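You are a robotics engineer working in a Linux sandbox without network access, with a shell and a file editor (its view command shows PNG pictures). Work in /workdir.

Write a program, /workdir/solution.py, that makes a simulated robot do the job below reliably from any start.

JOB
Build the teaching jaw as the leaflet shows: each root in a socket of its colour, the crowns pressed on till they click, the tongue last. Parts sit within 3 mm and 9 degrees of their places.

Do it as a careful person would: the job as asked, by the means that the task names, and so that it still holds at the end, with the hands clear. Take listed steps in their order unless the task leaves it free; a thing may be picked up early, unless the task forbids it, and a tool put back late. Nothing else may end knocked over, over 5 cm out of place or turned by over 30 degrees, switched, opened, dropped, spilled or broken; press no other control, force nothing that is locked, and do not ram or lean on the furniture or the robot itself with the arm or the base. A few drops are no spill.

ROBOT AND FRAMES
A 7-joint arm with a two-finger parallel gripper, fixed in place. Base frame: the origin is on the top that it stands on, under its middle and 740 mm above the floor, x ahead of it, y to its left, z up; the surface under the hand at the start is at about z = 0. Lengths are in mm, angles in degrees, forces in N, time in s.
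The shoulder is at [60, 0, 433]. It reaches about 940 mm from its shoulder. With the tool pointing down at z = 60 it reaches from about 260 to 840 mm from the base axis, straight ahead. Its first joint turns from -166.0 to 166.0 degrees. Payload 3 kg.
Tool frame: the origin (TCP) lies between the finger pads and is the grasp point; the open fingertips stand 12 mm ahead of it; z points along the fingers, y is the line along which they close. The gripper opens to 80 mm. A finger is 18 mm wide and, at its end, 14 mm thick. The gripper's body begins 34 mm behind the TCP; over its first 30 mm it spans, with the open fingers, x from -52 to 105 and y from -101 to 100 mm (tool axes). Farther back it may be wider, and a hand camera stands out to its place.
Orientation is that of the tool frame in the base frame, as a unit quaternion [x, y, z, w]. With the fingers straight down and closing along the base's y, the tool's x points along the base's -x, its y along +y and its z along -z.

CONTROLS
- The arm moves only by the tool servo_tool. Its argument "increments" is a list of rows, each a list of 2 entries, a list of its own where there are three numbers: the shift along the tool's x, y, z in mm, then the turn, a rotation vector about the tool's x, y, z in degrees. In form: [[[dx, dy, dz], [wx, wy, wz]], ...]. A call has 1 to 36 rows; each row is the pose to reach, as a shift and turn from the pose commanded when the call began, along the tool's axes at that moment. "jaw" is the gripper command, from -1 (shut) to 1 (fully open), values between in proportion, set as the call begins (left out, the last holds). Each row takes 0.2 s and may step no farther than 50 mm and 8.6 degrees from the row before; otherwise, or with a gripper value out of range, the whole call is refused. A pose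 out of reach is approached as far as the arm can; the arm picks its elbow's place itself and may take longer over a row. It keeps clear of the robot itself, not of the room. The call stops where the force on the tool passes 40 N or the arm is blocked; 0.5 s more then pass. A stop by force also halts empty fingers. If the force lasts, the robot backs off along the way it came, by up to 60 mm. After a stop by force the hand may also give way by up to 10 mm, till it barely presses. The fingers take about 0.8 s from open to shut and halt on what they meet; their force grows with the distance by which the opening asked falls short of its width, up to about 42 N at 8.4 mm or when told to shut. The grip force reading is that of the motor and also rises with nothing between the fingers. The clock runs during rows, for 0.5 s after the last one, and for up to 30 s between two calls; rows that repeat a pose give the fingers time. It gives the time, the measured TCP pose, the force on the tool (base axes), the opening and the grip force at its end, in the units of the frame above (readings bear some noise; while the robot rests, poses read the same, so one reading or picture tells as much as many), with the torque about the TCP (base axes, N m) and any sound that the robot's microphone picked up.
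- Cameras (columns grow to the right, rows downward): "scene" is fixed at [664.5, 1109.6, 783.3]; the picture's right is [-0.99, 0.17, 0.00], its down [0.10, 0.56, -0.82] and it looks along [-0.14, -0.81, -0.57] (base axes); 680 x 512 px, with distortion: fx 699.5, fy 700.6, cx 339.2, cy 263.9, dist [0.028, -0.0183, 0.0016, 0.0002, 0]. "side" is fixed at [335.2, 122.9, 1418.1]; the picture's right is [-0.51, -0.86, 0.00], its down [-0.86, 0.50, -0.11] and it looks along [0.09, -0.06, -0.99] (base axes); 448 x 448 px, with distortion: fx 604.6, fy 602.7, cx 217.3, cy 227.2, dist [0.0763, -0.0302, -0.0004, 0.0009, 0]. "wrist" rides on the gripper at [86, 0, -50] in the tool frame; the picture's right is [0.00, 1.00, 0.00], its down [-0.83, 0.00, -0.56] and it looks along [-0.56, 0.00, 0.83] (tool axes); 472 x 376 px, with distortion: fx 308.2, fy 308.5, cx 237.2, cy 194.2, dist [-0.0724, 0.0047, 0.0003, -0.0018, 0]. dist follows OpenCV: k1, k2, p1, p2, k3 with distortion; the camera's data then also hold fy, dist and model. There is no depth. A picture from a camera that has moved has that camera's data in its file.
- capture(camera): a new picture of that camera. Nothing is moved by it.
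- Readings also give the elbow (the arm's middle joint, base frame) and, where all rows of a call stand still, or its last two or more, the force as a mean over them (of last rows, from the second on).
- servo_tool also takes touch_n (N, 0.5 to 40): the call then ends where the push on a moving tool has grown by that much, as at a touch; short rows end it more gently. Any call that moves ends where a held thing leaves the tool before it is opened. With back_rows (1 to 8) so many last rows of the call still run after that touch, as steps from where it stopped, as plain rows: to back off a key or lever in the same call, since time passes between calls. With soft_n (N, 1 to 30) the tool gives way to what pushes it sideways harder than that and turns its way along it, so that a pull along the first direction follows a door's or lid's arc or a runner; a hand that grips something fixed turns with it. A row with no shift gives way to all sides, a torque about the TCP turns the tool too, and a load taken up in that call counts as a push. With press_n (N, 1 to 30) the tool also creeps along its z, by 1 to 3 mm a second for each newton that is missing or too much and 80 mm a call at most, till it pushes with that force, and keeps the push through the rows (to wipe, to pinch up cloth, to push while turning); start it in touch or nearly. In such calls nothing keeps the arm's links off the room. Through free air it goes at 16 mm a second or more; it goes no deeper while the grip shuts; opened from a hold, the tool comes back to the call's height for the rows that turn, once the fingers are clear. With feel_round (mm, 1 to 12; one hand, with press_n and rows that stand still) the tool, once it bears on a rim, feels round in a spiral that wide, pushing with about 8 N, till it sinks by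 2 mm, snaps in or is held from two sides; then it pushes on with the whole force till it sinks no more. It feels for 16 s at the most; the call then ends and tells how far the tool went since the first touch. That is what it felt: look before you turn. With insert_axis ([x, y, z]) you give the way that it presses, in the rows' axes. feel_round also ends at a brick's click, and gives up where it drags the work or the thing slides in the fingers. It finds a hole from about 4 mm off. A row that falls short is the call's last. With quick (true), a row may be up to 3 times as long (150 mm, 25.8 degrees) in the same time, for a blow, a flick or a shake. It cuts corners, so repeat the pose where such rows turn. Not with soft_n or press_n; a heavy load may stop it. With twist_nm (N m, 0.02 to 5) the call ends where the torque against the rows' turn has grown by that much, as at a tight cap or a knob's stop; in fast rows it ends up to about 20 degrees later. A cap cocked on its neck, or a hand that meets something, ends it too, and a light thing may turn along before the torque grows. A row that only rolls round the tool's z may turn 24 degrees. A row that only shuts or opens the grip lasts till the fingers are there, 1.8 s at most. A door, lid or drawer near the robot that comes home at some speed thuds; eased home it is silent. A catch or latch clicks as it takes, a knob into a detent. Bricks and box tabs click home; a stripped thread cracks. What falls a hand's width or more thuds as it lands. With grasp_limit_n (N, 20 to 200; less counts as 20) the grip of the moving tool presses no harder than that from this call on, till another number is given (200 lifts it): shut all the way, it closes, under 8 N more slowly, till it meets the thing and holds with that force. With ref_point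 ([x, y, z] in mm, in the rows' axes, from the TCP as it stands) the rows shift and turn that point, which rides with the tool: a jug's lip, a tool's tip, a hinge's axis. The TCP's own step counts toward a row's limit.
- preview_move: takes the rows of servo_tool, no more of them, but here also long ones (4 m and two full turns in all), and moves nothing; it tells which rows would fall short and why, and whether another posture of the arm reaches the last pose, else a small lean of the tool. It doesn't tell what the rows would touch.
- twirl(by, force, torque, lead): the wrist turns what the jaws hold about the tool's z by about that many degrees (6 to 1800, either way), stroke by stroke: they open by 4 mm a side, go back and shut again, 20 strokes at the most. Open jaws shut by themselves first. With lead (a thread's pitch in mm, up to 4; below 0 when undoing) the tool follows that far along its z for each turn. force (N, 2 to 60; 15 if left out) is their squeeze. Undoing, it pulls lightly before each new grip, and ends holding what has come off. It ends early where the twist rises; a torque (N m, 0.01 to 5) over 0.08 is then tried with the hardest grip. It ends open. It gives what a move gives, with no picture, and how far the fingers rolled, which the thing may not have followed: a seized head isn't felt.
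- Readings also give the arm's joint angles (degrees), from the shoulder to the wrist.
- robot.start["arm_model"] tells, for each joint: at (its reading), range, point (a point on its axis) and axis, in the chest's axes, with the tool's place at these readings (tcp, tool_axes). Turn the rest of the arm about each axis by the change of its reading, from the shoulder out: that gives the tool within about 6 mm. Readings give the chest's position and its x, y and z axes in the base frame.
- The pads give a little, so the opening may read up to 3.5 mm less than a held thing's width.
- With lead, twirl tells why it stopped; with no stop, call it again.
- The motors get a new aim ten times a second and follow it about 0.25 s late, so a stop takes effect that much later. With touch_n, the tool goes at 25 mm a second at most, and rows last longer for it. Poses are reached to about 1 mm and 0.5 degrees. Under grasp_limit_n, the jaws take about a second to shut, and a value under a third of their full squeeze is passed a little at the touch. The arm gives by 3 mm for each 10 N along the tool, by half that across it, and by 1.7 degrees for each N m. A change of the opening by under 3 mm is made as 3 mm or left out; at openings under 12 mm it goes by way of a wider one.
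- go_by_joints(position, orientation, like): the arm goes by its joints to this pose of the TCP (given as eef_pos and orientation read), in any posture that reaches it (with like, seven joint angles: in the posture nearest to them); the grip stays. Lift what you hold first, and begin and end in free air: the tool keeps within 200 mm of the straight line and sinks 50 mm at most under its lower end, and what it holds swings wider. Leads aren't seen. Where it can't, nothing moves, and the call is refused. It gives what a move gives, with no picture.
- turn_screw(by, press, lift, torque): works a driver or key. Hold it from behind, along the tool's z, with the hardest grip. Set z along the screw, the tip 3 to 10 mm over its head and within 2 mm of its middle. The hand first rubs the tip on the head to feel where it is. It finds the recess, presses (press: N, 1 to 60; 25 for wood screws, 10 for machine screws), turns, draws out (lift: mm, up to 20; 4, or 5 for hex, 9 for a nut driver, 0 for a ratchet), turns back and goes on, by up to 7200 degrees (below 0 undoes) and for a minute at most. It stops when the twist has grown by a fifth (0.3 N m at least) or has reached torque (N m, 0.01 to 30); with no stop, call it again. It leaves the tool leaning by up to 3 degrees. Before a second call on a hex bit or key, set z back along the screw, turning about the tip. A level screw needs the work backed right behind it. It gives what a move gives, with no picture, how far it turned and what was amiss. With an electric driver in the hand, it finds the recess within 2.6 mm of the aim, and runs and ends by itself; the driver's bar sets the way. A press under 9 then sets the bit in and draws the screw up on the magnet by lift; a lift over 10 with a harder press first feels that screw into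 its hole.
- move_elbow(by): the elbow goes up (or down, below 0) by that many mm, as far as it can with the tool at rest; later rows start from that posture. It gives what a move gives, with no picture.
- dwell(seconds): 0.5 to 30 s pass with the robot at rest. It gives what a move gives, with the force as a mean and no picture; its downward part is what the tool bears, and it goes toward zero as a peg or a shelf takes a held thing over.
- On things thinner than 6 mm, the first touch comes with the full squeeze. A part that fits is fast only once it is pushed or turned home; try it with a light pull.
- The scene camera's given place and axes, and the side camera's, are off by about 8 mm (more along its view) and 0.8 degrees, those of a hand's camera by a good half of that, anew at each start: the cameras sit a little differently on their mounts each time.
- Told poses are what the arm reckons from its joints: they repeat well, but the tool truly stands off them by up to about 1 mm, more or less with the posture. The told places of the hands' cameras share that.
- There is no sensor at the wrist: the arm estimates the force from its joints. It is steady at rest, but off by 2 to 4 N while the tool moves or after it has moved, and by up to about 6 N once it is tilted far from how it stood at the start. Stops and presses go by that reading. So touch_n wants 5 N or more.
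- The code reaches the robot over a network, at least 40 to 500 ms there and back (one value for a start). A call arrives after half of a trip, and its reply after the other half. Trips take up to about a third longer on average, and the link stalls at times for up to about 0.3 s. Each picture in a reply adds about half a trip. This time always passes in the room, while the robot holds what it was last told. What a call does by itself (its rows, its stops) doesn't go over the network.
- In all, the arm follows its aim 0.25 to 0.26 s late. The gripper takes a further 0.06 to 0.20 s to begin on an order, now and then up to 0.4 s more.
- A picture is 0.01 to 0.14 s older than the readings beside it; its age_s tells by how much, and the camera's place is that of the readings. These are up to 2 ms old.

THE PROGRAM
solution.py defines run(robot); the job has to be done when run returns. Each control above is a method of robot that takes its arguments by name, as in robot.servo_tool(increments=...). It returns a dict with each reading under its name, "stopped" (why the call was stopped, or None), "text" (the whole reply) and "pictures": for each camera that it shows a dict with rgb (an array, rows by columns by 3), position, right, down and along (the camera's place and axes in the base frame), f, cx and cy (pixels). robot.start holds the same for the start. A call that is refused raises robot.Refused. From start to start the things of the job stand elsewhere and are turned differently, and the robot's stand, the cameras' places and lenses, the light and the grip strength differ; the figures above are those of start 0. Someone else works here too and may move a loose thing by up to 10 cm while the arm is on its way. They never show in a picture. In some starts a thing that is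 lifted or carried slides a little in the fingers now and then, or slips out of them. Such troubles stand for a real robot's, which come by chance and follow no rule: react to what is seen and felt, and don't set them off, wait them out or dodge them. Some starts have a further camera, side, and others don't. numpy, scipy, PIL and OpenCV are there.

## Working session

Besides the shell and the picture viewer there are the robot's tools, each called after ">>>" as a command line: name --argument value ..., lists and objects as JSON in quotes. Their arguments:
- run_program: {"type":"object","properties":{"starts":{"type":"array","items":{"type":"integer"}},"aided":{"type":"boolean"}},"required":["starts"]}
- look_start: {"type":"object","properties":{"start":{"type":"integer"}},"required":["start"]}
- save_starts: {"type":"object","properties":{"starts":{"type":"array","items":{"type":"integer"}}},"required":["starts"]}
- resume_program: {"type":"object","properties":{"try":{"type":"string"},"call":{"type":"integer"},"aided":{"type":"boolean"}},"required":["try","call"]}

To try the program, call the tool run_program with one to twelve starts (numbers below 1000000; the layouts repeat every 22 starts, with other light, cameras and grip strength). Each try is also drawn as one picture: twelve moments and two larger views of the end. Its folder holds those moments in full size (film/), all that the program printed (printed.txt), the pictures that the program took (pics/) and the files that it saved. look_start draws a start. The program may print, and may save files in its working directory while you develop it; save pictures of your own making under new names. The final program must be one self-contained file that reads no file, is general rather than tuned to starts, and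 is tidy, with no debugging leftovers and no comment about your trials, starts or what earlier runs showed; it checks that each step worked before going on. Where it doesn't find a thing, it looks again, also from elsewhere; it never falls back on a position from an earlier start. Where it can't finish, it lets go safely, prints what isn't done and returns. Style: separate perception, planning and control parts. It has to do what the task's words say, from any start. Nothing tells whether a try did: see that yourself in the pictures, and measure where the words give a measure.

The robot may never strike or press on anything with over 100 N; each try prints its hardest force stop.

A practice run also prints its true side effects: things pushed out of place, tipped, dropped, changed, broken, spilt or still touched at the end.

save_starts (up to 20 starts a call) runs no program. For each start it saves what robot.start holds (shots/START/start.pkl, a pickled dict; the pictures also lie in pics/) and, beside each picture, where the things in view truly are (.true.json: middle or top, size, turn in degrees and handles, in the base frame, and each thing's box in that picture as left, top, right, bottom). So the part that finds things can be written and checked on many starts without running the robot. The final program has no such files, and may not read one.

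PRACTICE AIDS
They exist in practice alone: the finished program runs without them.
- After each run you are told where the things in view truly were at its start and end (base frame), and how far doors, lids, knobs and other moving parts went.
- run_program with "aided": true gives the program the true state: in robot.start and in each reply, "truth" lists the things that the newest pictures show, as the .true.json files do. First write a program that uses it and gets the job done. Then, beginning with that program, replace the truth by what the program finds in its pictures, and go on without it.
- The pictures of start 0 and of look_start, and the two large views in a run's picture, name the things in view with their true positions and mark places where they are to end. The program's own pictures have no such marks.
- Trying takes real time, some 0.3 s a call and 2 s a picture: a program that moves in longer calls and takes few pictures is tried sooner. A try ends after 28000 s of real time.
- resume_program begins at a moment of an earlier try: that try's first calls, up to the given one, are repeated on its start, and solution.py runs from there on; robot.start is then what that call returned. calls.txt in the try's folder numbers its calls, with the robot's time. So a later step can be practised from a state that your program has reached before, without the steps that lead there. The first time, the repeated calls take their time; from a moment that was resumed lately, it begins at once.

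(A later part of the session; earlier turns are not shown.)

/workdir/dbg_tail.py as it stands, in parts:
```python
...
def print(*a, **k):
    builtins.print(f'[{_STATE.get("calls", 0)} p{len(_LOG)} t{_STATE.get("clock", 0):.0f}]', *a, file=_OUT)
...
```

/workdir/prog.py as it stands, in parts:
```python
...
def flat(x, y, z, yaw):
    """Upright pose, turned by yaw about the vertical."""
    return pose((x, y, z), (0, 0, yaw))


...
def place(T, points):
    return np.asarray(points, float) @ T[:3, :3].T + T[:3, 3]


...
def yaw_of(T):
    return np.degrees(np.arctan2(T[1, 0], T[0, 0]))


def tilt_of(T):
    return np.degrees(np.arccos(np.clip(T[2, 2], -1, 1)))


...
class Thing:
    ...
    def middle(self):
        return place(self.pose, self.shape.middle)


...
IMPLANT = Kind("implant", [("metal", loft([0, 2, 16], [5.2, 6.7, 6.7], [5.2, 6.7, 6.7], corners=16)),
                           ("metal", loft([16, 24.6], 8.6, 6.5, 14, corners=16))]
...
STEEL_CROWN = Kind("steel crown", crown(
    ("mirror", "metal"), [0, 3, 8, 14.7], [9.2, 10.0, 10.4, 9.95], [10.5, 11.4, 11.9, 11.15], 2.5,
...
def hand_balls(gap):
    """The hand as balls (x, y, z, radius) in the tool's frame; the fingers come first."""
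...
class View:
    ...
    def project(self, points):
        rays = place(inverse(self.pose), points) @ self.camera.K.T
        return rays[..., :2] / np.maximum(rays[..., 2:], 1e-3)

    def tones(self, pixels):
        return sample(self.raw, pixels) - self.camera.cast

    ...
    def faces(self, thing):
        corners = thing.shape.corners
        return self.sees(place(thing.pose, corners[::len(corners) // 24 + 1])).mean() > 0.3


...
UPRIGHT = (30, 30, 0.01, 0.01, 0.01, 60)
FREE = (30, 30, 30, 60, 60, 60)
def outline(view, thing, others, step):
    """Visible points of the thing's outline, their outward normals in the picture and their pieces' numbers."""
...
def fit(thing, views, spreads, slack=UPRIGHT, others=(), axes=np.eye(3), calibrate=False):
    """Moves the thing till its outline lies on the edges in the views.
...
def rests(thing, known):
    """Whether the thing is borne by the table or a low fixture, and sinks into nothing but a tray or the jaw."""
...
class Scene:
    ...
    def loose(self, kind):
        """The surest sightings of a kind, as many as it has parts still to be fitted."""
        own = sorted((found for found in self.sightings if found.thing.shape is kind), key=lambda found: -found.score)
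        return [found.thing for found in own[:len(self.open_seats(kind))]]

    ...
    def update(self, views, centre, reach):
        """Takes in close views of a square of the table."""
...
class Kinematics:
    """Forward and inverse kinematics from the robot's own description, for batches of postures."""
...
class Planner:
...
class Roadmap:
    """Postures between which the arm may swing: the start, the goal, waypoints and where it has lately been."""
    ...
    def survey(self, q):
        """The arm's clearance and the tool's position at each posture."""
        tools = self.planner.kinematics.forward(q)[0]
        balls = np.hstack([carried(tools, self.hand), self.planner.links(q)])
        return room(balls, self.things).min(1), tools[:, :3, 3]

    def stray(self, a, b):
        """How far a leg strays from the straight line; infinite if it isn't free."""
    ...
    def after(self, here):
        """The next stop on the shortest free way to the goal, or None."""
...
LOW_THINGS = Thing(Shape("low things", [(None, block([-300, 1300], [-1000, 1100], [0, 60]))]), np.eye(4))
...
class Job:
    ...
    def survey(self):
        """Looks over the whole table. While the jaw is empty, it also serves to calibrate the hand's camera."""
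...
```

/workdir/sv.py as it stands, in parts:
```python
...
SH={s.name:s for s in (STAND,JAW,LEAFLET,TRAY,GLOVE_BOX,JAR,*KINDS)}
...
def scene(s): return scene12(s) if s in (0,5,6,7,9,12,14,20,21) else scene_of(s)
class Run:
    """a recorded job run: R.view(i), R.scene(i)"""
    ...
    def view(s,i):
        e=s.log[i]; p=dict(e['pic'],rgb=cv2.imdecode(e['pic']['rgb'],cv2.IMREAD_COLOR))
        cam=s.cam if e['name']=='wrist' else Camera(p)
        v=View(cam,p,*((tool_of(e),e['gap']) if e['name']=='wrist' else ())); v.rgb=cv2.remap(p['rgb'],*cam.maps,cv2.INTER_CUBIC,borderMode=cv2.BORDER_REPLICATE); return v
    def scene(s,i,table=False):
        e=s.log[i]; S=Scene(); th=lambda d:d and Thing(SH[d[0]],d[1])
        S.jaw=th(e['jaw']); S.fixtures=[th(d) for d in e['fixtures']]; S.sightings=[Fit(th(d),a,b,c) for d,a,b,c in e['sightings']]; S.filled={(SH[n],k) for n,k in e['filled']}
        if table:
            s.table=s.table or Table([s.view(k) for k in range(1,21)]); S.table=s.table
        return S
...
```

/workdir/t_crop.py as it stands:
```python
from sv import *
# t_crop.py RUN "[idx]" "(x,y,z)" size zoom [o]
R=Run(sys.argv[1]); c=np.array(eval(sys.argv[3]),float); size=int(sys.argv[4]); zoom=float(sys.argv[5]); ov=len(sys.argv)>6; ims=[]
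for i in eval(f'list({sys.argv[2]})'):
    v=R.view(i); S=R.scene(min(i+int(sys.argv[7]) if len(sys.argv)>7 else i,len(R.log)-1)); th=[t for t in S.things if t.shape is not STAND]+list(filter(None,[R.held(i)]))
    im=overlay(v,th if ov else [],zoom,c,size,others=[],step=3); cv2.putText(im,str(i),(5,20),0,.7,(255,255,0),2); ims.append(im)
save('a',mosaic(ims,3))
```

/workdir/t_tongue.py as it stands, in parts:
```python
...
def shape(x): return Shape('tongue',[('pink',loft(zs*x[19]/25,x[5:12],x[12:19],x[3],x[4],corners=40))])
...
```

```bash
cd /workdir && awk '$1>=643 && $1<=650' runs/015_start22/calls2.txt | cut -c1-250; echo; awk -F'[][ ]' '$2>=425 && $2<=800' runs/015_start36/out.txt | grep -v "short\|seating\|unmoved tray 0.[4-9]\|unmoved jaw 0.[3-9]" | cut -c1-150 | head -70
```

```text
643 servo_tool [[0, 0, 0], [0, 0, 0]] {'jaw': -1, 'grasp_limit_n': 36} -> t1111.6 [351.2, 34.5, 106.0] F[0.7, 0.1, -0.2] gap0.0 gf30.3 - None q[10.1, 19.1, -0.8, 169.6, 5.8, -9.0, 70.9]
644 servo_tool [[1.1, 0.2, 17.1], [-0.1, -0.0, -0.0]] {} -> t1112.8 [350.9, 35.4, 89.8] F[1.1, -0.9, -0.1] gap0.0 gf31.0 - None q[9.4, 23.7, 0.0, 168.1, 5.6, -12.1, 71.2]
645 servo_tool [[0.2, 0.1, 12.2], [-0.0, -0.0, 0.0]] {'touch_n': 12} -> t1115.1 [351.8, 35.5, 80.5] F[2.3, -0.8, 1.4] gap0.0 gf30.7 stopped in row 8: the force on the tool changed by as much as was asked; th None q[9.0, 26.4, 0.3, 167.1, 5.6, -13.8, 
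646 servo_tool [[0, 0, 0], [0, 0, 0]] {'press_n': 18, 'insert_axis': [0.021640078578383733, 1.2008922629513571e-05, 0.9997658260087242]} -> t1117.2 [351.9, 35.3, 79.2] F[1.0, -1.0, 4.2] gap0.0 gf0.0 stopped in row 5: the force on the tool passed its 
647 servo_tool [[-0.6, -0.0, -26.9], [0.0, 0.0, 0.0]] {} -> t1118.3 [351.4, 34.9, 105.4] F[-0.6, 0.2, -1.1] gap0.0 gf0.0 - None q[10.1, 19.4, -0.4, 169.5, 6.6, -9.3, 70.6]
648 servo_tool [[-0.4, -0.7, -0.3], [0.0, 0.0, 0.0]] {} -> t1119.3 [351.6, 34.9, 105.2] F[-0.4, 0.2, -0.9] gap0.0 gf0.2 - None q[10.1, 19.4, -0.4, 169.5, 6.6, -9.2, 70.6]
649 servo_tool [[0, 0, 0], [0, 0, 0]] {'jaw': 0.0} -> t1120.5 [351.7, 34.4, 105.7] F[0.3, 0.3, -0.2] gap39.9 gf0.0 - None q[10.1, 19.2, -0.5, 169.5, 6.5, -9.1, 70.5]

[438 p130 t958]    unmoved jaw 0.25 n100 [4.7 0.6]
[438 p130 t958] SETBACK the implant isn't where it was
[447 p134 t977]    search implant [412. 351.  19.] 4 0
[457 p138 t1000]    unmoved jaw 0.26 n107 [6.2 0.9]
[457 p138 t1000]    unmoved tray 0.36 n488 [5.3 3.1]
[510 p164 t1102] survey [] ['leaflet', 'tray', 'tray', 'glove box', 'jar'] 0.42
[510 p164 t1102]    search implant [411. 367.  20.] 4 1
[517 p167 t1146]    unmoved jaw 0.00 n0 [0. 0.]
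[517 p167 t1146] premolar stump [365.6 -74.1  19.3] yaw 162 tilt 0 lean0 askew0 roll0 w13.8+9 tcp[ 0. -0. 44.] tools 0->0 cost2.8 seat0 z18
[519 p168 t1152]    hover 0.68 0.65 88 [0.5 0.5] [0.1 0.2] 0.62 0.63
[523 p168 t1161]    grip 13.0 13.8
[527 p169 t1168]    hold 0.35 [-0.3 -0.5 -0.2] [-0.8  0.8  0.4]
[527 p169 t1168]    jaw 0.44/0.42 n234 shift 0.8
[541 p173 t1197] SETBACK the implant isn't where it was
[550 p177 t1214]    search implant [422. 341.  10.] 4 1
[557 p180 t1229] SETBACK the implant isn't where it was
[567 p184 t1246]    unmoved jaw 0.27 n239 [2. 1.]
[567 p184 t1246]    search implant [422. 340.  10.] 4 0
[575 p188 t1266]    unmoved tray 0.32 n540 [5.6 3.2]
[627 p214 t1364] survey [('implant', 1)] ['leaflet', 'tray', 'tray', 'glove box', 'jar'] 0.43
[627 p214 t1364]    search implant [411. 367.  20.] 4 0
[635 p218 t1409]    search implant [524. 254.  20.] 4 0
[643 p222 t1426]    search implant [297. 254.  20.] 4 0
[653 p226 t1451]    search implant [524. 480.  20.] 4 0
[661 p230 t1472]    search implant [297. 480.  20.] 4 0
[669 p234 t1489]    unmoved tray 0.35 n92 [5.6 0.1]
[669 p234 t1489]    search implant [411. 141.  20.] 4 0
[677 p238 t1505]    search implant [258.  -4.   8.] 4 0
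[687 p242 t1533]    unmoved jaw 0.26 n254 [2.1 0.3]
[687 p242 t1533]    search implant [554. 293.   8.] 4 0
[697 p246 t1553]    search implant [637. 367.  20.] 4 0
[705 p250 t1573]    search implant [184. 367.  20.] 4 0
[715 p254 t1595]    search implant [411. 593.  20.] 4 0
[725 p258 t1621]    unmoved jaw 0.28 n152 [1.4 0.3]
[725 p258 t1621]    search implant [637. 141.  20.] 4 0
[733 p262 t1641]    search implant [184. 141.  20.] 4 0
[744 p266 t1666]    search implant [524.  28.  20.] 4 0
[752 p270 t1689]    search implant [637. 593.  20.] 4 0
[761 p274 t1712]    search implant [297.  28.  20.] 4 1
[767 p277 t1726] SETBACK the implant isn't where it was
[776 p281 t1740]    search implant [158.  12.  35.] 4 0
[784 p285 t1754]    search implant [71. 27. 20.] 4 0
[792 p289 t1766]    search implant [184. -86.  20.] 4 0
[800 p293 t1782]    search implant [184. 141.  20.] 4 0
```

```bash
cd /workdir && export OMP_NUM_THREADS=1 && python t_crop.py 015_start36 "[127,128,129,130,131,132,170,171,172]" "(423,340,11)" 130 3 o 0; cat src/20_view.py | sed -n 1,151p
```

```text
# ======================================================================================
# Perception: pictures
# ======================================================================================

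CAMERA_PITCH = 34.18
CAMERA_MOUNT = pose((86, 0, -50), (0, -CAMERA_PITCH, 0)) @ pose(turn=(0, 0, 90))
FINGER_ROW = 265

# Tones are log brightness, redness and blueness, balanced so that the table has TABLE_TONE. A colour runs from a pale
# to a full (redness, blueness), within a tolerance, and between two brightnesses.
TABLE_TONE = np.array([4.55, -0.26, -0.10], np.float32)
PALETTE = {"table": ((-0.27, -0.03), (-0.24, -0.18), 0.06, (0, 9)),
           "paper": ((-0.01, 0.01), (0.09, -0.05), 0.06, (3.9, 9)),
           "grey": ((-0.01, 0.01), (0.09, -0.01), 0.04, (4.1, 9)),
           "white": ((-0.03, 0.02), (0.05, -0.05), 0.04, (4.7, 9)),
           "metal": ((-0.08, 0.02), (0.01, -0.01), 0.05, (3.7, 5.2)),
           "black": ((-0.14, -0.08), (0.05, -0.03), 0.06, (0, 3.9)),
           "ivory": ((-0.01, -0.10), (0.18, -0.17), 0.045, (4.2, 9)),
           "gold": ((0.10, -0.40), (0.30, -1.20), 0.12, (0, 9)),
           "olive": ((-0.15, -0.40), (0.15, -1.00), 0.14, (0, 4.6)),
           "yellow": ((0.11, -0.42), (0.22, -1.30), 0.08, (0, 9)),
           "orange": ((0.30, -0.28), (0.68, -0.85), 0.085, (0, 9)),
           "red": ((0.38, -0.10), (1.15, -0.14), 0.06, (0, 9)),
           "pink": ((0.35, 0.03), (0.80, 0.09), 0.055, (0, 9)),
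           "purple": ((0.07, 0.21), (0.38, 0.68), 0.075, (0, 9)),
           "blue": ((-0.18, 0.27), (-0.60, 0.50), 0.10, (0, 9)),
           "navy": ((-0.20, 0.42), (-1.00, 0.62), 0.11, (0, 9)),
           "green": ((-0.39, -0.33), (-0.82, -0.52), 0.08, (0, 9))}


def likeness(tones, colour):
    """How well balanced tones match a colour, from 0 to 1."""
    pale, full, tolerance, (darkest, brightest) = PALETTE[colour]
    run = np.subtract(full, pale, dtype=np.float32)
    offset = tones[..., 1:] - np.float32(pale)
    offset -= (offset @ run / (run @ run)).clip(0, 1)[..., None] * run
    beyond = tones[..., 0] - tones[..., 0].clip(darkest, brightest)
    return np.exp(-((offset[..., 0] ** 2 + offset[..., 1] ** 2) / tolerance ** 2 + (beyond / 0.15) ** 2) / 2)


class Camera:
    """A camera's lens, and what has been measured of how its told place is off."""

    def __init__(self, picture):
        self.K = np.array([[picture["f"], 0, picture["cx"]], [0, picture.get("fy", picture["f"]), picture["cy"]],
                           [0, 0, 1.0]])
        self.size = picture["rgb"].shape[1::-1]
        distortion = np.array(picture.get("dist", np.zeros(5)), float)
        self.maps = cv2.initUndistortRectifyMap(self.K, distortion, None, self.K, self.size, cv2.CV_32FC1)
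        self.correction = np.eye(4)
        self.offsets = []
        self.cast = np.zeros(3, np.float32)

    def balance(self, views):
        """Measures the colour cast on the table, which fills most of the views."""
        tones = np.vstack([view.raw[::4, ::4].reshape(-1, 3) for view in views])
        for reach in (0.16, 0.1, 0.08):
            table = np.linalg.norm((tones - self.cast - TABLE_TONE)[:, 1:], axis=1) < reach
            if table.mean() > 0.02:
                self.cast = np.median(tones[table], 0) - TABLE_TONE


class View:
    """An undistorted picture as log brightness, redness and blueness, and the place it was taken from."""

    def __init__(self, camera, picture, tool=None, gap=None):
        self.camera, self.gap = camera, gap
        self.told = pose(picture["position"])
        axes = np.transpose([picture["right"], picture["down"], picture["along"]])
        self.told[:3, :3] = Rotation.from_matrix(axes).as_matrix()
        if tool is not None:
            camera.offsets.append(tool[:3, 3] - self.tool[:3, 3])
            self.told = shifted(self.told, np.mean(camera.offsets[-30:], 0))
        rgb = cv2.remap(picture["rgb"].astype(np.float32), *camera.maps, cv2.INTER_CUBIC,
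                        borderMode=cv2.BORDER_REPLICATE)
        red, green, blue = cv2.split(np.log(cv2.GaussianBlur(rgb.clip(0), (0, 0), 0.5) + 12))
        self.raw = np.dstack([(red + green + blue) / 3, red - green, blue - green])
        self.settle()

    def settle(self):
        """Takes up the camera's correction, and masks the fingers."""
        self.pose = self.told @ self.camera.correction
        self.usable = np.pad(np.ones(np.subtract(self.raw.shape[:2], 4), np.uint8), 2)
        if self.gap is not None:
            finger = np.vstack([block([-10, 10], [-1, 16], [13, -10]), block([-12, 12], [0, 30], [-25])])
            for side in (-1, 1):
                self.paint(self.usable, place(self.tool, (finger + (0, self.gap / 2, 0)) * (1, side, 1)), 0)

    @property
    def tool(self):
        return self.told @ inverse(CAMERA_MOUNT)

    @property
    def eye(self):
        return self.pose[:3, 3]

    def project(self, points):
        rays = place(inverse(self.pose), points) @ self.camera.K.T
        return rays[..., :2] / np.maximum(rays[..., 2:], 1e-3)

    def tones(self, pixels):
        return sample(self.raw, pixels) - self.camera.cast

    def paint(self, image, corners, value):
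        """Fills the silhouette of a convex body."""
        hull = cv2.convexHull(np.clip(self.project(corners) * 16, -1e6, 1e6).astype(np.int32))
        cv2.fillConvexPoly(image, hull, value, shift=4)

    def cover(self, image, thing, value):
        for piece in thing.shape.pieces:
            self.paint(image, place(thing.pose, piece), value)

    def sees(self, points):
        return sample(self.usable, self.project(points)) > 0

    def faces(self, thing):
        corners = thing.shape.corners
        return self.sees(place(thing.pose, corners[::len(corners) // 24 + 1])).mean() > 0.3


def sample(image, pixels):
    """The image's values at these pixels, and zero outside it."""
    count = pixels.size // 2
    width = min(max(count, 1), 4096)
    rows = np.zeros((-(-max(count, 1) // width) * width, 2), np.float32)
    rows[:count] = pixels.reshape(-1, 2).clip(-9, 9999)
    values = cv2.remap(image, rows.reshape(-1, width, 2), None, cv2.INTER_LINEAR)
    return values.reshape(len(rows), -1)[:count].reshape(pixels.shape[:-1] + image.shape[2:])


def blocked(eyes, points, T, bounds):
    """Which lines of sight pass through one of the convex pieces with these bounds at pose T."""
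    eyes, points = place(inverse(T), eyes), place(inverse(T), points)
    slope = ((points - eyes) @ FACETS.T)[..., None, :] + 1e-9
    crossing = (bounds - (eyes @ FACETS.T)[..., None, :]) / slope
    enter = np.where(slope < 0, crossing, 0).max(-1)
    leave = np.where(slope > 0, crossing, 0.997).min(-1)
    return (enter < np.minimum(leave, 0.997)).any(-1)


def hidden(eye, points, things):
    """Which points lie behind or inside one of the things."""
    result = np.zeros(len(points), bool)
    sight = unit(points - eye)
    for thing in things:
        near = np.linalg.norm(np.cross(sight, thing.middle - eye), axis=1) < thing.shape.radius
        if near.any():
            result[near] |= blocked(eye, points[near], thing.pose, thing.shape.bounds)
    return result
```

View /workdir/v/a.png

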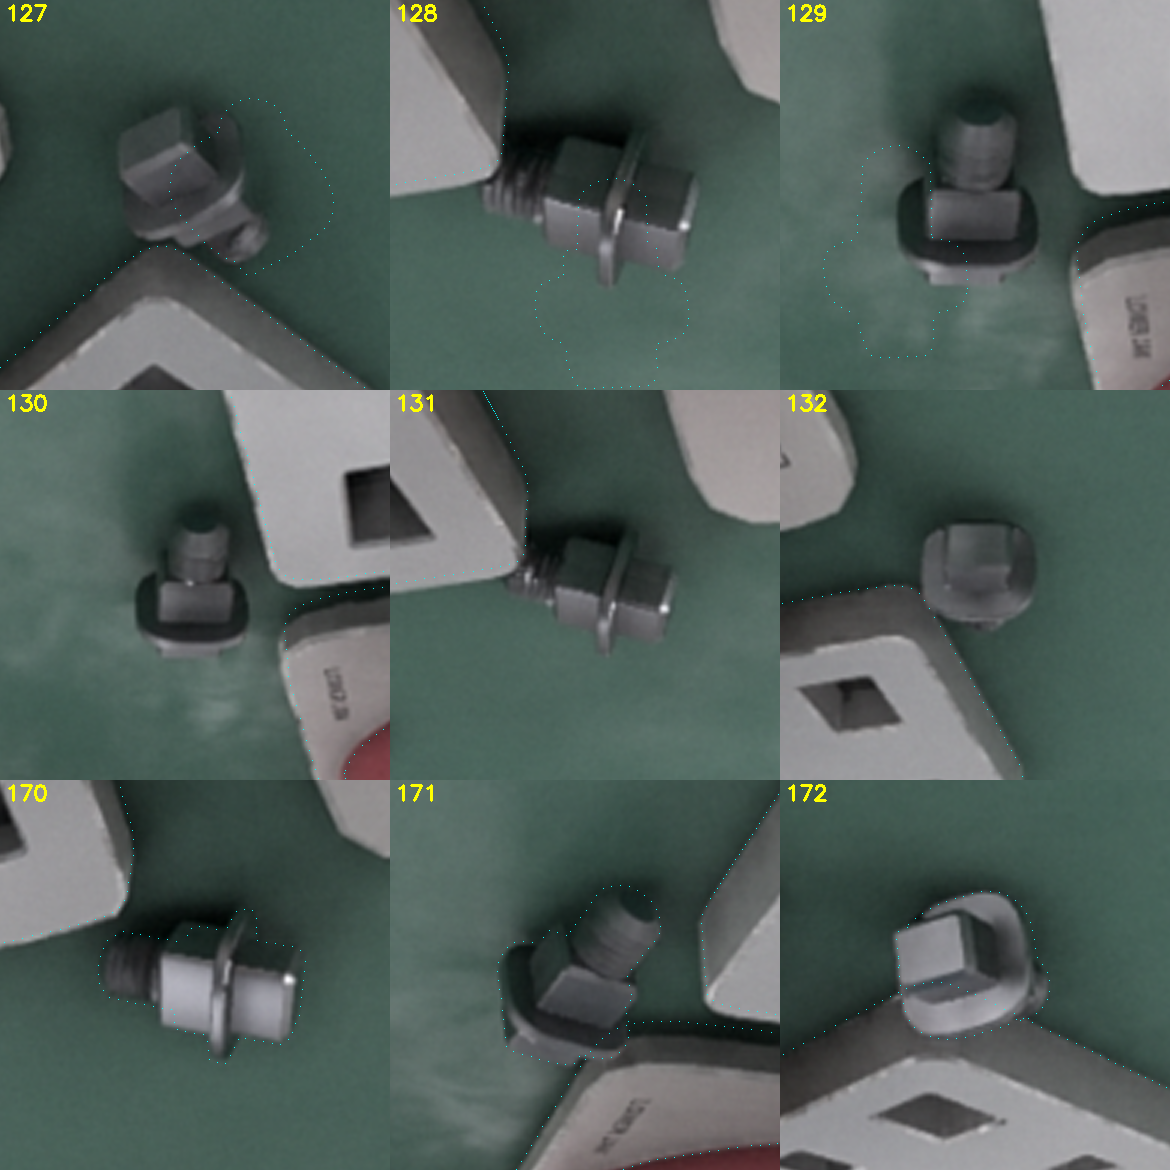

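```bash
cd /workdir && cat src/21_fit.py; sed -n 118,187p src/10_shapes.py
```

```text
# ======================================================================================
# Perception: fitting a shape's outline to the edges in several views
# ======================================================================================

UPRIGHT = (30, 30, 0.01, 0.01, 0.01, 60)
FREE = (30, 30, 30, 60, 60, 60)


def outline(view, thing, others, step):
    """Visible points of the thing's outline, their outward normals in the picture and their pieces' numbers."""
    shape = thing.shape
    bodies = np.split(place(thing.pose, shape.corners), np.cumsum([len(piece) for piece in shape.pieces])[:-1])
    points, normals, numbers, hulls = [], [], [], []
    for number, corners in enumerate(bodies):
        pixels = view.project(corners).clip(-3000, 3000)
        hull = cv2.convexHull(pixels.astype(np.float32), returnPoints=False)[:, 0]
        after = np.append(hull[1:], hull[0])
        sides = pixels[after] - pixels[hull]
        lengths = np.hypot(*sides.T) + 1e-9
        outward = sides[:, ::-1] * (1, -1) / lengths[:, None]
        ends = np.cumsum(lengths)
        along = np.arange(step / 2, ends[-1], step)
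        side = np.searchsorted(ends, along)
        share = ((ends[side] - along) / lengths[side])[:, None]
        points.append(share * corners[hull[side]] + (1 - share) * corners[after[side]])
        normals.append(outward[side])
        numbers.append(np.full(len(side), number))
        hulls.append((outward, (outward * pixels[hull]).sum(1)))
    points, normals, numbers = np.vstack(points), np.vstack(normals), np.concatenate(numbers)
    colours = np.array(shape.colours)
    shown = view.sees(points) & (colours[numbers] != "mirror")
    points, normals, numbers = points[shown], normals[shown], numbers[shown]
    beside = view.project(points) + 0.7 * normals
    covered = np.zeros(len(points), bool)
    for number, (outward, offsets) in enumerate(hulls):
        inside = ((beside @ outward.T - offsets).max(1) < 0.3) & (numbers != number) & ~covered
        unlike = inside & (colours[numbers] != colours[number])
        if unlike.any():
            inside[unlike] = blocked(view.eye, points[unlike], thing.pose, shape.bounds[number:number + 1])
        covered |= inside
    covered[~covered] = hidden(view.eye, points[~covered], others)
    return points[~covered], normals[~covered], numbers[~covered]


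def edges(view, pixels, normals, colours, spread):
    """For each outline point: how far out the likeliest edge lies (pixels), and how clear it is (0 to 1)."""
    reach = int(2 * max(2, 2.5 * spread)) + 5
    offsets = np.arange(-reach, reach + 1) / 2
    profiles = view.tones(pixels[:, None] + offsets[:, None] * normals[:, None])
    slopes = ndimage.gaussian_filter1d(profiles, 1.3, axis=1, order=1, mode="nearest")
    slope = np.linalg.norm(slopes * (2, 3.5, 3.5), axis=2)
    clear = slope / (slope + 0.1)
    rating = clear ** 2 * np.exp(-(offsets / spread) ** 2 / 4.5)
    rating[:, 1:-1] *= (slope[:, 1:-1] >= slope[:, :-2]) & (slope[:, 1:-1] > slope[:, 2:])
    rating = rating[:, 3:-3]
    for colour in set(colours):
        rows = colours == colour
        like = likeness(profiles[rows], colour)
        rating[rows] *= (0.25 + like[:, :-6]) * (1.25 - like[:, 6:])
    rows, best = np.arange(len(pixels)), rating.argmax(1) + 3
    before, at, after = (slope[rows, best + k] for k in (-1, 0, 1))
    fine = np.clip((before - after) / (2 * (before - 2 * at + after) - 1e-9), -0.5, 0.5)
    return offsets[best] + fine / 2, clear[rows, best] * (rating.max(1) > 0)


@dataclass(eq=False)
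class Fit:
    thing: Thing
    support: float = 0.0
    paint: float = 0.0
    count: int = 0

    @property
    def score(self):
        return self.support * self.paint * self.count / (self.count + 40)


def fit(thing, views, spreads, slack=UPRIGHT, others=(), axes=np.eye(3), calibrate=False):
    """Moves the thing till its outline lies on the edges in the views.

    The spreads say, round by round, how many mm off it may still be. The slack says how freely it shifts along and
    turns about the axes. Every view may be off by a little, as the arm's readings are; with calibrate, the place of
    the camera on its mount is found as well.
    """
    thing = Thing(thing.shape, thing.pose)
    views = [view for view in views if view.faces(thing)]
    if not views:
        return Fit(thing)
    mount = np.array([4, 4, 8, 0.6, 0.6, 0.6]) * (1 if calibrate else 1e-4)
    give = np.concatenate([slack, mount, np.full(3 * len(views), 0.35)])
    state = np.zeros(len(give))
    for spread in spreads:
        rows, misses, weights, tolerances, paints = [], [], [], [], []
        for k, view in enumerate(views):
            columns = slice(12 + 3 * k, 15 + 3 * k)
            eye, turned, f = view.eye, view.pose[:3, :3], view.camera.K[0, 0]
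            scale = f / np.linalg.norm(thing.middle - eye)
            seen = Thing(thing.shape, shifted(thing.pose, state[columns]))
            points, normals, numbers = outline(view, seen, others, max(2.0, thing.shape.radius * scale / 25))
            if len(points) < 6:
                continue
            pixels, colours = view.project(points), np.array(thing.shape.colours)[numbers]
            miss, clear = edges(view, pixels, normals, colours, max(0.8, spread * scale))
            local = (points - eye) @ turned
            pull = np.c_[normals, -(normals * local[:, :2]).sum(1) / local[:, 2]] * f / local[:, 2:]
            row = np.zeros((len(points), len(give)))
            row[:, columns] = pull @ turned.T
            row[:, :3] = row[:, columns] @ axes
            row[:, 3:6] = np.radians(np.cross(points - thing.middle, row[:, columns])) @ axes
            row[:, 6:12] = -np.c_[pull, np.radians(np.cross(local, pull))]
            rows.append(row), misses.append(miss), weights.append(clear)
            tolerances.append(np.full(len(miss), max(0.8, spread * scale)))
            inner = view.tones(pixels - normals * max(1.6, 1.2 * scale))
            paints += [(colour, likeness(inner[colours == colour], colour)) for colour in set(colours)]
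        if not rows:
            return Fit(thing)
        J, miss, clear, tolerance = np.vstack(rows), *map(np.concatenate, (misses, weights, tolerances))
        step = np.zeros(len(give))
        for _ in range(4):
            weighted = J.T * (clear ** 2 / (1 + ((miss - J @ step) / (0.6 * tolerance)) ** 2) / tolerance)
            step = np.linalg.solve(weighted @ J + np.diag(give ** -2), weighted @ miss - state / give ** 2)
        state += step
        about = pose(thing.middle)
        thing.pose = about @ pose(axes @ step[:3], axes @ step[3:6]) @ inverse(about) @ thing.pose
        if calibrate:
            views[0].camera.correction = views[0].camera.correction @ pose(step[6:9], step[9:12])
            for view in views:
                view.settle()
    support = np.mean(clear * np.exp(-((miss - J @ step) / (0.8 * tolerance)) ** 2))
    by_colour = [np.concatenate([like for its, like in paints if its == colour]) for colour in dict(paints)]
    paint = np.mean([(like.sum() + 1) / (len(like) + 2) for like in by_colour])
    return Fit(thing, support, paint, len(miss))

                        ("navy", loft([100, 1200], 40, 40) + (-150, 170, 0))])

INCISOR = Kind("incisor", root("blue", 4.7, 6.1, 0.135) + [("ivory", loft(
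    [24.6, 27.5, 30, 34, 39, 44, 48, 49.7], [5.9, 6.6, 7.2, 7.7, 8.3, 8.5, 8.3, 7.6],
    [7.4, 8.4, 8.6, 8.4, 6.8, 4.3, 1.9, 0.9], 2.5, shift=[0, 0, 0, 0, -0.55, -1.3, -1.9, -1.8]))],
    38.0, sockets("blue"), keyed=True)
CANINE = Kind("canine", root("green", 5.9, 7.75, 0.13) + [("ivory", loft(
    [24.6, 27.5, 30, 35, 40, 44, 48, 51, 52.4], [7.3, 8.0, 8.6, 9.7, 10.1, 9.3, 6.6, 3.1, 0.5],
    [9.3, 10.25, 10.55, 10.3, 8.9, 6.9, 4.5, 2.5, 1.0], 2.45, shift=[0, 0, 0, 0, -0.3, -0.8, -1.3, -1.6, -1.9]))],
    38.0, sockets("green"), keyed=True)
PREMOLAR = Kind("premolar", root("yellow", 7.05, 8.45) + [("ivory", loft(
    [24.5, 27.5, 31, 36, 41, 44.1], [9.15, 9.96, 10.4, 10.6, 10.4, 9.6], [10.5, 11.4, 11.9, 12.1, 11.9, 11.6], 2.43))]
    + cusps("ivory", 0, 7.2, 44.3, 48, (7.9, 5.4)), 39.0, sockets("yellow"))
MOLAR = Kind("molar", root("orange", 11.45, 9.8) + [("ivory", loft(
    [24.6, 27.6, 30.5, 35, 39, 42.3], [14.05, 15.05, 15.5, 15.8, 15.6, 15.2], [13.15, 14.2, 14.6, 14.85, 14.65, 14.1],
    3.1))] + cusps("ivory", 7.3, 7.0, 42.6, 46.5, (7.2, 7.0)), 39.0, sockets("orange"))
WISDOM = Kind("wisdom tooth", root("purple", 9.55, 8.05) + [("ivory", loft(
    [24.5, 27.5, 30, 34, 38, 40], [12.25, 13.4, 13.8, 13.9, 13.7, 13.4], [11.4, 12.45, 12.9, 13.0, 12.8, 12.45],
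    3.05))] + cusps("ivory", 6.5, 6.4, 41.1, 44.2, (6.1, 5.9)), 39.0, sockets("purple"))
IMPLANT = Kind("implant", [("metal", loft([0, 2, 16], [5.2, 6.7, 6.7], [5.2, 6.7, 6.7], corners=16)),
                           ("metal", loft([16, 24.6], 8.6, 6.5, 14, corners=16))]
               + stump("metal", (13.8, 12.9), 3, (7.7, 6.25)), 41.0, sockets("metal"))
PREMOLAR_STUMP = Kind("premolar stump", root("black", 6.6, 8.1) + stump("ivory", (9.2, 10.5), 2.43, (5.65, 6.9)),
                      41.0, sockets("black"))
MOLAR_STUMP = Kind("molar stump", root("red", 11.4, 9.8) + stump("ivory", (13.8, 12.9), 3, (9.9, 8.95)),
                   41.0, sockets("red"))
WHITE_CROWN = Kind("white crown", crown(
    ("white", "white"), [0, 3, 7, 11, 13.8], [14.1, 15.3, 15.8, 15.6, 15.25], [13.2, 14.3, 14.8, 14.6, 14.25], 3.1,
    (7.3, 7.0, 15, 18.2, (7.2, 7.0))), 14.5, sockets("metal"), 45.3)
STEEL_CROWN = Kind("steel crown", crown(
    ("mirror", "metal"), [0, 3, 8, 14.7], [9.2, 10.0, 10.4, 9.95], [10.5, 11.4, 11.9, 11.15], 2.5,
    (0, 6.75, 15.7, 20, (7.55, 4.9))), 14.5, sockets("black"), 45.3)
GOLD_CROWN = Kind("gold crown", crown(
    ("olive", "gold"), [0, 3, 7, 13.8], [13.6, 14.7, 15.1, 15.2], [12.8, 13.9, 14.3, 14.2], 3.0,
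    (7.3, 6.8, 14.8, 18, (6.95, 6.45))), 14.5, sockets("red"), 45.3)
TONGUE = Kind("tongue", [("pink", loft([0, 2, 10, 15.2, 19.2, 22.7, 25.3], [22.6, 24.6, 24.8, 23.7, 21.1, 14.5, 6],
                                       [47.1, 49.7, 49.8, 48, 44.4, 35.1, 20], 2.48, -0.072, corners=40))],
              15.0, [(0, 21.2, 0)], 30.0, keyed=True)

# The leaflet's steps, in three stages: the roots, the crowns and the tongue.
STAGES = [[[INCISOR], [CANINE], [PREMOLAR], [MOLAR], [WISDOM], [IMPLANT, PREMOLAR_STUMP, MOLAR_STUMP]],
          [[WHITE_CROWN, STEEL_CROWN, GOLD_CROWN]],
          [[TONGUE]]]
KINDS = [kind for stage in STAGES for step in stage for kind in step]
CROWN_OF = {IMPLANT: WHITE_CROWN, PREMOLAR_STUMP: STEEL_CROWN, MOLAR_STUMP: GOLD_CROWN}

FINGERTIP = 12


@functools.cache
def hand_balls(gap):
    """The hand as balls (x, y, z, radius) in the tool's frame; the fingers come first."""
    def balls(radius, x, y, z):
        points = block(x, y, z)
        return np.c_[points, np.full(len(points), radius)]

    finger = np.vstack([balls(0.5, [-8.5, 8.5], [0.5, 13.5], [11.5]),
                        balls(2, [-7, -2.3, 2.3, 7], [2, 7, 12], [10, 5, 0]),
                        balls(4, [-5, 0, 5], [4, 12], [-6, -12]), balls(6, [-4, 4], [7, 18], [-20, -28])])
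    finger[:, 1] += gap / 2
    return np.vstack([finger, finger * (1, -1, 1, 1),
                      balls(10, [-11, 11], np.linspace(-91, 91, 17), [-44]),
                      balls(26, [0], np.linspace(-76, 76, 7), [-62, -85]),
                      balls(7, [-46, -36], [-11, 0, 11], [-48, -60, -72]),
                      balls(18, [91], [-7, 7], [-58]), balls(14, [60], [0], [-78]),
                      balls(50, [0], [0], [-125, -165]), balls(58, [0], [0], [-205, -245])])


FINGER_BALLS = int((hand_balls(0)[:, 2] > -30).sum())
```

```bash
cd /workdir && export OMP_NUM_THREADS=1 && cat > t_imp.py <<'E'
from sv import *
def tonestats(t,views,known):
    T=[]
    for v in views:
        if not v.faces(t): continue
        p,n,k=outline(v,t,known,2)
        if len(p)<6: continue
        sc=v.camera.K[0,0]/np.linalg.norm(t.middle-v.eye)
        T.append(v.tones(v.project(p)-n*max(1.6,1.2*sc)))
    return np.vstack(T)
if __name__=='__main__':
  for run,idx,i0 in (('015_start36',[170,171,172],170),('015_start36',[127,128,129],170),('015_start36',[130,131,132,133],170),('015_start28',[114,115,116],None)):
    R=Run(run); V=[R.view(i) for i in idx]; S=R.scene(i0 or idx[0])
    t=S.loose(IMPLANT)[0] if i0 else Thing(IMPLANT,flat(688,197,4,135))
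    f=fit(t,V,[3,2,1.5,1,1],FREE if i0 else UPRIGHT,S.standing); print(run,f.thing.middle,tilt_of(f.thing.pose),f.support,f.paint,f.count,f.score,rests(f.thing,S.standing), place(f.thing.pose,IMPLANT.corners)[:,2].min())
    T=tonestats(f.thing,V,S.standing); print(np.percentile(T,[5,25,50,75,95],0).T)
E
python t_imp.py
```

```text
015_start36 [422.67 340.36  10.05] 74.36065793198894 0.3383942505857665 0.55969816 295 0.1667838778230498 True -0.9600334276693303
[[ 3.57  3.87  4.36  4.72  4.92]
 [-0.29 -0.21 -0.06 -0.01  0.  ]
 [-0.1  -0.07 -0.02  0.01  0.03]]
015_start36 [422.16 340.46  10.46] 74.14976333600293 0.3962024341733192 0.5224305 292 0.18204988699103775 True -0.6287980818853409
[[ 3.58  3.88  4.23  4.57  4.77]
 [-0.31 -0.21 -0.1  -0.02  0.01]
 [-0.11 -0.07 -0.03 -0.    0.02]]
015_start36 [422.19 340.51  10.15] 73.8197176134929 0.3748427054167479 0.5246551 305 0.1738616151739193 True -1.0128890344179515
[[ 3.62  3.92  4.25  4.53  4.74]
 [-0.28 -0.2  -0.08 -0.03 -0.  ]
 [-0.1  -0.07 -0.03 -0.01  0.01]]
015_start28 [689.21 196.77  23.25] 1.9747841651255352e-05 0.3724162722219559 0.9012028 197 0.2789774242265748 True 4.000180377510891
[[ 4.17  4.44  4.57  4.75  5.03]
 [-0.03 -0.01  0.01  0.02  0.03]
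 [-0.01  0.    0.01  0.02  0.03]]
```

```bash
cd /workdir && export OMP_NUM_THREADS=1 && cat > t_upd.py <<'E'
from sv import *
# t_upd.py RUN "[idx]" "(x,y,z)" reach
def tell(f): return f'{f.thing.shape.name} {f.thing.middle.round()} tilt{tilt_of(f.thing.pose):.0f} yaw{yaw_of(f.thing.pose):.0f} s{f.support:.2f} p{f.paint:.2f} n{f.count} ={f.score:.2f}'
if __name__=='__main__':
    R=Run(sys.argv[1]); idx=eval(sys.argv[2]); c=np.array(eval(sys.argv[3]),float); reach=float(sys.argv[4])
    V=[R.view(i) for i in idx]; S=R.scene(idx[0],True)
    print('before',*[tell(f) for f in S.sightings if np.linalg.norm(f.thing.middle-c)<reach+60 or f.thing.shape in (IMPLANT,STEEL_CROWN)],sep='\n  ')
    t=time.time(); S.update(V,c,reach)
    print(f'after {time.time()-t:.1f}s',*[tell(f) for f in S.sightings if np.linalg.norm(f.thing.middle-c)<reach+60],sep='\n  ')
E
python t_upd.py 015_start36 "[170,171,172]" "(422,340,20)" 70; python t_upd.py 015_start36 "[130,131,132,133]" "(412,351,20)" 140;python t_upd.py 015_start28 "[114,115,116]" "(704,216,35)" 70
```

```text
before
  steel crown [729. 301.  10.] tilt0 yaw16 s0.40 p0.78 n246 =0.27
  implant [422. 341.  10.] tilt74 yaw-62 s0.39 p0.48 n309 =0.16
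after 1.8s
  steel crown [421. 335.  17.] tilt18 yaw-88 s0.30 p0.88 n172 =0.21
before
  gold crown [447. 481.   9.] tilt0 yaw41 s0.47 p0.73 n643 =0.32
  steel crown [730. 302.  10.] tilt0 yaw20 s0.50 p0.83 n164 =0.34
  steel crown [178. 401.  10.] tilt0 yaw144 s0.24 p0.86 n30 =0.09
  steel crown [420. 336.  13.] tilt24 yaw143 s0.31 p0.85 n168 =0.21
after 5.8s
  gold crown [447. 481.   9.] tilt0 yaw42 s0.57 p0.81 n501 =0.43
  steel crown [419. 333.  12.] tilt44 yaw-34 s0.28 p0.78 n169 =0.18
before
  implant [705. 212.  35.] tilt0 yaw69 s0.18 p0.54 n247 =0.08
  steel crown [581. 369.  10.] tilt0 yaw-172 s0.51 p0.83 n165 =0.34
after 0.4s
  implant [705. 216.  35.] tilt0 yaw-141 s0.15 p0.68 n281 =0.09
```

```bash
cd /workdir && export OMP_NUM_THREADS=1 && awk -F'[][ ]' '$2>=225 && $2<=262' runs/015_start30/out.txt | grep -v "short\|unmoved\|seating" | cut -c1-150 | awk 'NR<5 || NR>12'; awk '$1>=236 && $1<=246' runs/015_start30/calls2.txt | cut -c1-200; grep -h REFUSED runs/015_*/calls2.txt | cut -c1-160 | head -20
```

```text
[230 p70 t424] canine [ 322.  -210.8   26.2] yaw 118 tilt 0 lean35 askew0 roll0 w21.0+9 tcp[ 0. -0. 41.] tools 35->35 cost4.0 seat1 z18
[232 p71 t428]    hover 0.74 0.76 129 [1.2 0.6] [0.2 2. ] 0.67 0.76
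[237 p71 t437]    grip 19.4 21.0
[239 p71 t440]    NO ROUTE [ -46.    21.8    2.9  142.5   11.5   50.2 -173.3] [  66.   19.  -24.  153.  -30.   38. -201.]
[239 p71 t440]    replanned lean35 askew0 roll0 w20.4+9 tcp[ 0. -0. 41.] tools 35->35 cost13.5 seat1 z33
[239 p71 t440]    NO ROUTE [ -46.    21.8    2.9  142.5   11.5   50.2 -173.3] [  64.   19.  -22.  152.  -31.   38. -200.]
[239 p71 t440]    replanned lean35 askew0 roll0 w20.4+9 tcp[ 0. -0. 41.] tools 35->35 cost13.9 seat1 z18
[239 p71 t440]    NO ROUTE [ -46.    21.8    2.9  142.5   11.5   50.2 -173.3] [  66.   19.  -24.  153.  -30.   38. -201.]
[239 p71 t440]    replanned lean35 askew0 roll0 w20.4+9 tcp[ 0. -0. 41.] tools 35->35 cost17.5 seat1 z33
[239 p71 t440]    NO ROUTE [ -46.    21.8    2.9  142.5   11.5   50.2 -173.3] [  64.   19.  -22.  152.  -31.   38. -200.]
[239 p71 t440]    replanned lean35 askew0 roll0 w20.4+9 tcp[ 0. -0. 41.] tools 35->35 cost17.9 seat1 z18
[239 p71 t440]    NO ROUTE [ -46.    21.8    2.9  142.5   11.5   50.2 -173.3] [  66.   19.  -24.  153.  -30.   38. -201.]
[239 p71 t440]    replanned lean35 askew0 roll0 w20.4+9 tcp[ 0. -0. 41.] tools 35->35 cost0.5 TABLE [ 350. -250.] tilt0
[239 p71 t440]    NO ROUTE [ -46.    21.8    2.9  142.5   11.5   50.2 -173.3] [ -51.   26.    6.  134.    7.   54. -171.]
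[239 p71 t440]    replanned lean35 askew0 roll0 w20.4+9 tcp[ 0. -0. 41.] tools 35->35 cost1.0 TABLE [ 200. -325.] tilt0
[241 p72 t447]    hold 0.36 [-0.2  0.3 -0.4] [ 0.4  0.5 -0. ]
[253 p75 t469] canine [ 199.5 -325.1   26.2] yaw 117 tilt 0 lean0 askew0 roll0 w21.0+9 tcp[ 0.  0. 38.] tools 0->0 cost1.7 seat1 z18
[255 p76 t475]    hover 0.70 0.68 96 [0.6 0.7] [0.1 0.6] 0.66 0.70
[260 p76 t484]    grip 19.6 21.0
236 servo_tool [[50.5, -0.3, 72.0], [0.1, -0.0, 0.1]] {'touch_n': 12} -> t435.9 [321.6, -211.0, 41.1] F[-3.0, -1.7, 0.5] gap30.5 gf0.0 - None q[-45.3, 37.3, 2.7, 136.9, 12.4, 40.2, -174.9]
237 servo_tool [[0, 0, 0], [0, 0, 0]] {'jaw': -1, 'grasp_limit_n': 36} -> t437.2 [321.5, -210.9, 41.1] F[-2.9, -1.3, 0.2] gap19.4 gf35.2 - None q[-45.5, 37.3, 2.8, 137.0, 12.7, 40.1, -174.8]
238 servo_tool [[-17.1, 0.0, -24.5], [0.0, 0.0, 0.0]] {} -> t438.4 [321.6, -210.9, 71.1] F[-2.5, -1.4, -2.2] gap19.4 gf34.9 - None q[-45.6, 31.9, 2.8, 139.4, 12.3, 43.1, -174.1]
239 servo_tool [[-33.3, -0.2, -47.5], [-0.0, -0.0, -0.1]] {} -> t440.1 [322.2, -211.0, 129.4] F[-2.3, -0.4, -2.3] gap19.4 gf34.7 - None q[-46.0, 21.8, 2.9, 142.5, 11.5, 50.2, -173.3]
240 go_by_joints [ 200. -325.  129.] {} -> t446.9 [200.6, -324.3, 128.9] F[-1.4, 0.4, -0.9] gap19.4 gf34.7 - None q[-62.3, 23.7, -2.8, 138.5, -2.3, 52.5, -183.1]
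242 servo_tool [[-2.3, 0.4, -3.8], [0.3, -0.6, -0.3]] {} -> t448.0 [200.0, -325.0, 133.1] F[-1.6, 0.1, -1.4] gap19.4 gf35.4 - None q[-62.6, 23.4, -2.7, 138.0, -2.0, 54.0, -183.9]
243 servo_tool [[51.1, 0.7, 71.5], [-0.0, 0.0, 0.0]] {'touch_n': 12} -> t453.2 [200.1, -325.9, 45.5] F[-3.1, 0.2, 0.1] gap19.4 gf34.8 - None q[-63.2, 38.1, -2.1, 132.7, -1.9, 44.6, -183.6]
244 servo_tool [[3.0, -0.1, 4.7], [-0.1, 0.0, -0.0]] {'touch_n': 12} -> t455.1 [199.9, -325.5, 42.0] F[-2.8, 1.0, 7.7] gap19.4 gf34.7 - None q[-63.2, 38.8, -2.1, 132.3, -1.9, 44.6, -183.5]
245 servo_tool [[0, 0, 0], [0, 0, 0]] {'jaw': -0.29000000000000004} -> t456.6 [199.9, -325.6, 42.0] F[-2.2, -1.2, 0.4] gap28.6 gf0.1 - None q[-63.3, 38.7, -2.1, 132.5, -1.9, 44.3, -183.5]
246 servo_tool [[-19.5, -0.2, -27.2], [0.0, 0.0, 0.0]] {} -> t458.1 [199.7, -325.0, 73.8] F[-2.3, -0.5, -3.3] gap28.6 gf0.0 - None q[-63.3, 33.2, -2.1, 134.9, -2.1, 47.2, -183.5]
1059 go_by_joints REFUSED [336.  32. 119.] [  93.   54.  -70.  165.  -71.  -23. -197.] it found no way there; nothing moved
1061 go_by_joints REFUSED [336.  32. 119.] [  93.   54.  -70.  165.  -71.  -23. -197.] it found no way there; nothing moved
1260 go_by_joints REFUSED [336.  32. 119.] [  93.   54.  -70.  165.  -72.  -23. -197.] it found no way there; nothing moved
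1262 go_by_joints REFUSED [336.  32. 119.] [  93.   54.  -70.  165.  -72.  -23. -197.] it found no way there; nothing moved
382 go_by_joints REFUSED [294. -78. 127.] [ -70.   13.   34.  172.  -39.    9. -131.] it found no way there; nothing moved
384 go_by_joints REFUSED [294. -78. 127.] [ -70.   13.   34.  172.  -39.    9. -131.] it found no way there; nothing moved
386 go_by_joints REFUSED [294. -78. 127.] [ -70.   13.   34.  172.  -39.    9. -131.] it found no way there; nothing moved
388 go_by_joints REFUSED [294. -78. 127.] [ -70.   13.   34.  172.  -39.    9. -131.] it found no way there; nothing moved
390 go_by_joints REFUSED [294. -78. 127.] [ -70.   13.   34.  172.  -39.    9. -131.] it found no way there; nothing moved
392 go_by_joints REFUSED [294. -78. 127.] [ -70.   13.   34.  172.  -39.    9. -131.] it found no way there; nothing moved
```

```bash
cd /workdir && export OMP_NUM_THREADS=1 && cat > t_route.py <<'E'
from sv import *
# why no route
CASES=[('015_start30',70,[-46,21.8,2.9,142.5,11.5,50.2,-173.3],[66,19,-24,153,-30,38,-201],19,71),
('015_start30',70,[-46,21.8,2.9,142.5,11.5,50.2,-173.3],[-51,26,6,134,7,54,-171],19,71),
('015_start26',62,[10.5,16,1.4,161.2,-4.5,3,-167.6],[-49,44,-1,103,7,61,-174],30,None),
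('015_start29',82,[12.2,71.4,-11,34,-8.7,77.8,-79.8],[24,68,-26,67,9,36,-192],30,None),
('015_start33',113,[35.8,54.1,-27.4,102.2,0,9,52.4],[-18,82,14,26,13,79,-108],36,None),
('015_start32',161,[-23.2,25.8,-.4,136.7,1.6,17.6,35.1],[-57,52,9,99,45,78,29],30,None)]
for run,i,a,b,gap,h in CASES:
    R=Run(run); S=R.scene(i); P=Planner(Kinematics(R.L['start'])); a,b=np.array(a,float),np.array(b,float)
    hand=hand_balls(gap)
    if h:
        d=R.log[h]['held']; c=place(d[1],SH[d[0]].corners[::5]); hand=np.vstack([hand,np.c_[c,np.ones(len(c))]]); S=R.scene(h)
    t=time.time(); rm=Roadmap(P,a,b,[],hand,S.things+[LOW_THINGS]); way=[0]
    while way[-1] not in (None,1): way.append(rm.after(way[-1]))
    g,p=rm.survey(rm.stops); print(run,'way',way,f'{time.time()-t:.1f}s stops',len(rm.stops),'gaps',g[:2].round(1),p[:2].round().tolist())
    if way[-1] is None and len(sys.argv)>1:
        print(np.c_[p.round(),g.round()].tolist()); print([[round(min(rm.stray(k,j),999)) for j in range(len(rm.stops)) ] for k in (0,1)])
E
python t_route.py 1
```

```text
015_start30 way [0, None] 0.3s stops 12 gaps [10.  20.4] [[322.0, -211.0, 129.0], [330.0, 158.0, 129.0]]
[[322.0, -211.0, 129.0, 10.0], [330.0, 158.0, 129.0, 20.0], [356.0, -238.0, 249.0, 19.0], [356.0, -238.0, 349.0, 30.0], [399.0, -35.0, 173.0, 30.0], [434.0, -39.0, 243.0, 30.0], [438.0, -39.0, 343.0, 30.0], [352.0, 170.0, 179.0, 30.0], [388.0, 191.0, 349.0, 30.0], [428.0, -297.0, 367.0, 30.0], [531.0, -49.0, 367.0, 30.0], [469.0, 238.0, 367.0, 30.0]]
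[[0, 999, 999, 999, 999, 999, 999, 999, 999, 999, 999, 999], [999, 0, 999, 999, 17, 25, 39, 1, 33, 999, 58, 32]]
015_start30 way [0, None] 0.1s stops 13 gaps [10.  17.9] [[322.0, -211.0, 129.0], [346.0, -252.0, 129.0]]
[[322.0, -211.0, 129.0, 10.0], [346.0, -252.0, 129.0, 18.0], [356.0, -238.0, 249.0, 19.0], [356.0, -238.0, 349.0, 30.0], [351.0, -245.0, 179.0, 10.0], [351.0, -245.0, 249.0, 24.0], [351.0, -245.0, 349.0, 30.0], [346.0, -252.0, 179.0, 18.0], [346.0, -252.0, 249.0, 27.0], [346.0, -252.0, 349.0, 30.0], [428.0, -297.0, 367.0, 30.0], [422.0, -305.0, 367.0, 30.0], [415.0, -313.0, 367.0, 30.0]]
[[0, 999, 999, 999, 999, 999, 999, 999, 999, 999, 999, 999, 999], [999, 0, 999, 999, 1, 999, 999, 999, 4, 14, 999, 999, 999]]
015_start26 way [0, None] 0.4s stops 12 gaps [30.   8.2] [[405.0, 81.0, 127.0], [418.0, -402.0, 102.0]]
[[405.0, 81.0, 127.0, 30.0], [418.0, -402.0, 102.0, 8.0], [430.0, 87.0, 177.0, 30.0], [430.0, 87.0, 247.0, 30.0], [430.0, 87.0, 347.0, 30.0], [496.0, -149.0, 223.0, 27.0], [496.0, -149.0, 323.0, 30.0], [418.0, -402.0, 152.0, 10.0], [418.0, -402.0, 322.0, 30.0], [520.0, 108.0, 367.0, 30.0], [507.0, -153.0, 367.0, 30.0], [374.0, -353.0, 367.0, 30.0]]
[[0, 999, 1, 7, 22, 28, 42, 999, 999, 30, 45, 87], [999, 0, 999, 999, 999, 999, 999, 1, 999, 999, 999, 999]]
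015_start29 way [0, None] 0.4s stops 13 gaps [29.1  2.9] [[857.0, 56.0, 237.0], [855.0, 62.0, 127.0]]
[[857.0, 56.0, 237.0, 29.0], [855.0, 62.0, 127.0, 3.0], [832.0, 55.0, 287.0, 30.0], [797.0, 52.0, 357.0, 30.0], [758.0, 49.0, 457.0, 30.0], [837.0, 77.0, 218.0, 27.0], [802.0, 73.0, 288.0, 30.0], [757.0, 69.0, 388.0, 30.0], [795.0, 57.0, 247.0, 22.0], [758.0, 54.0, 347.0, 30.0], [532.0, 33.0, 367.0, 30.0], [531.0, 47.0, 367.0, 30.0], [531.0, 37.0, 367.0, 30.0]]
[[0, 999, 4, 12, 22, 11, 18, 30, 35, 42, 79, 79, 79], [999, 0, 999, 999, 999, 999, 999, 999, 999, 999, 999, 999, 999]]
015_start33 way [0, None] 0.4s stops 9 gaps [26.7 18.6] [[756.0, 105.0, 119.0], [840.0, -110.0, 165.0]]
[[756.0, 105.0, 119.0, 27.0], [840.0, -110.0, 165.0, 19.0], [752.0, 104.0, 169.0, 30.0], [752.0, 104.0, 239.0, 30.0], [752.0, 104.0, 339.0, 30.0], [758.0, 51.0, 301.0, 30.0], [528.0, 70.0, 367.0, 30.0], [532.0, 35.0, 367.0, 30.0], [528.0, -66.0, 367.0, 30.0]]
[[0, 999, 1, 5, 14, 19, 25, 27, 38], [999, 0, 999, 999, 999, 999, 999, 999, 999]]
015_start32 way [0, np.int32(5), np.int32(8), np.int32(1)] 0.3s stops 12 gaps [29.9 23.7] [[512.0, -199.0, 133.0], [511.0, -291.0, 112.0]]
```

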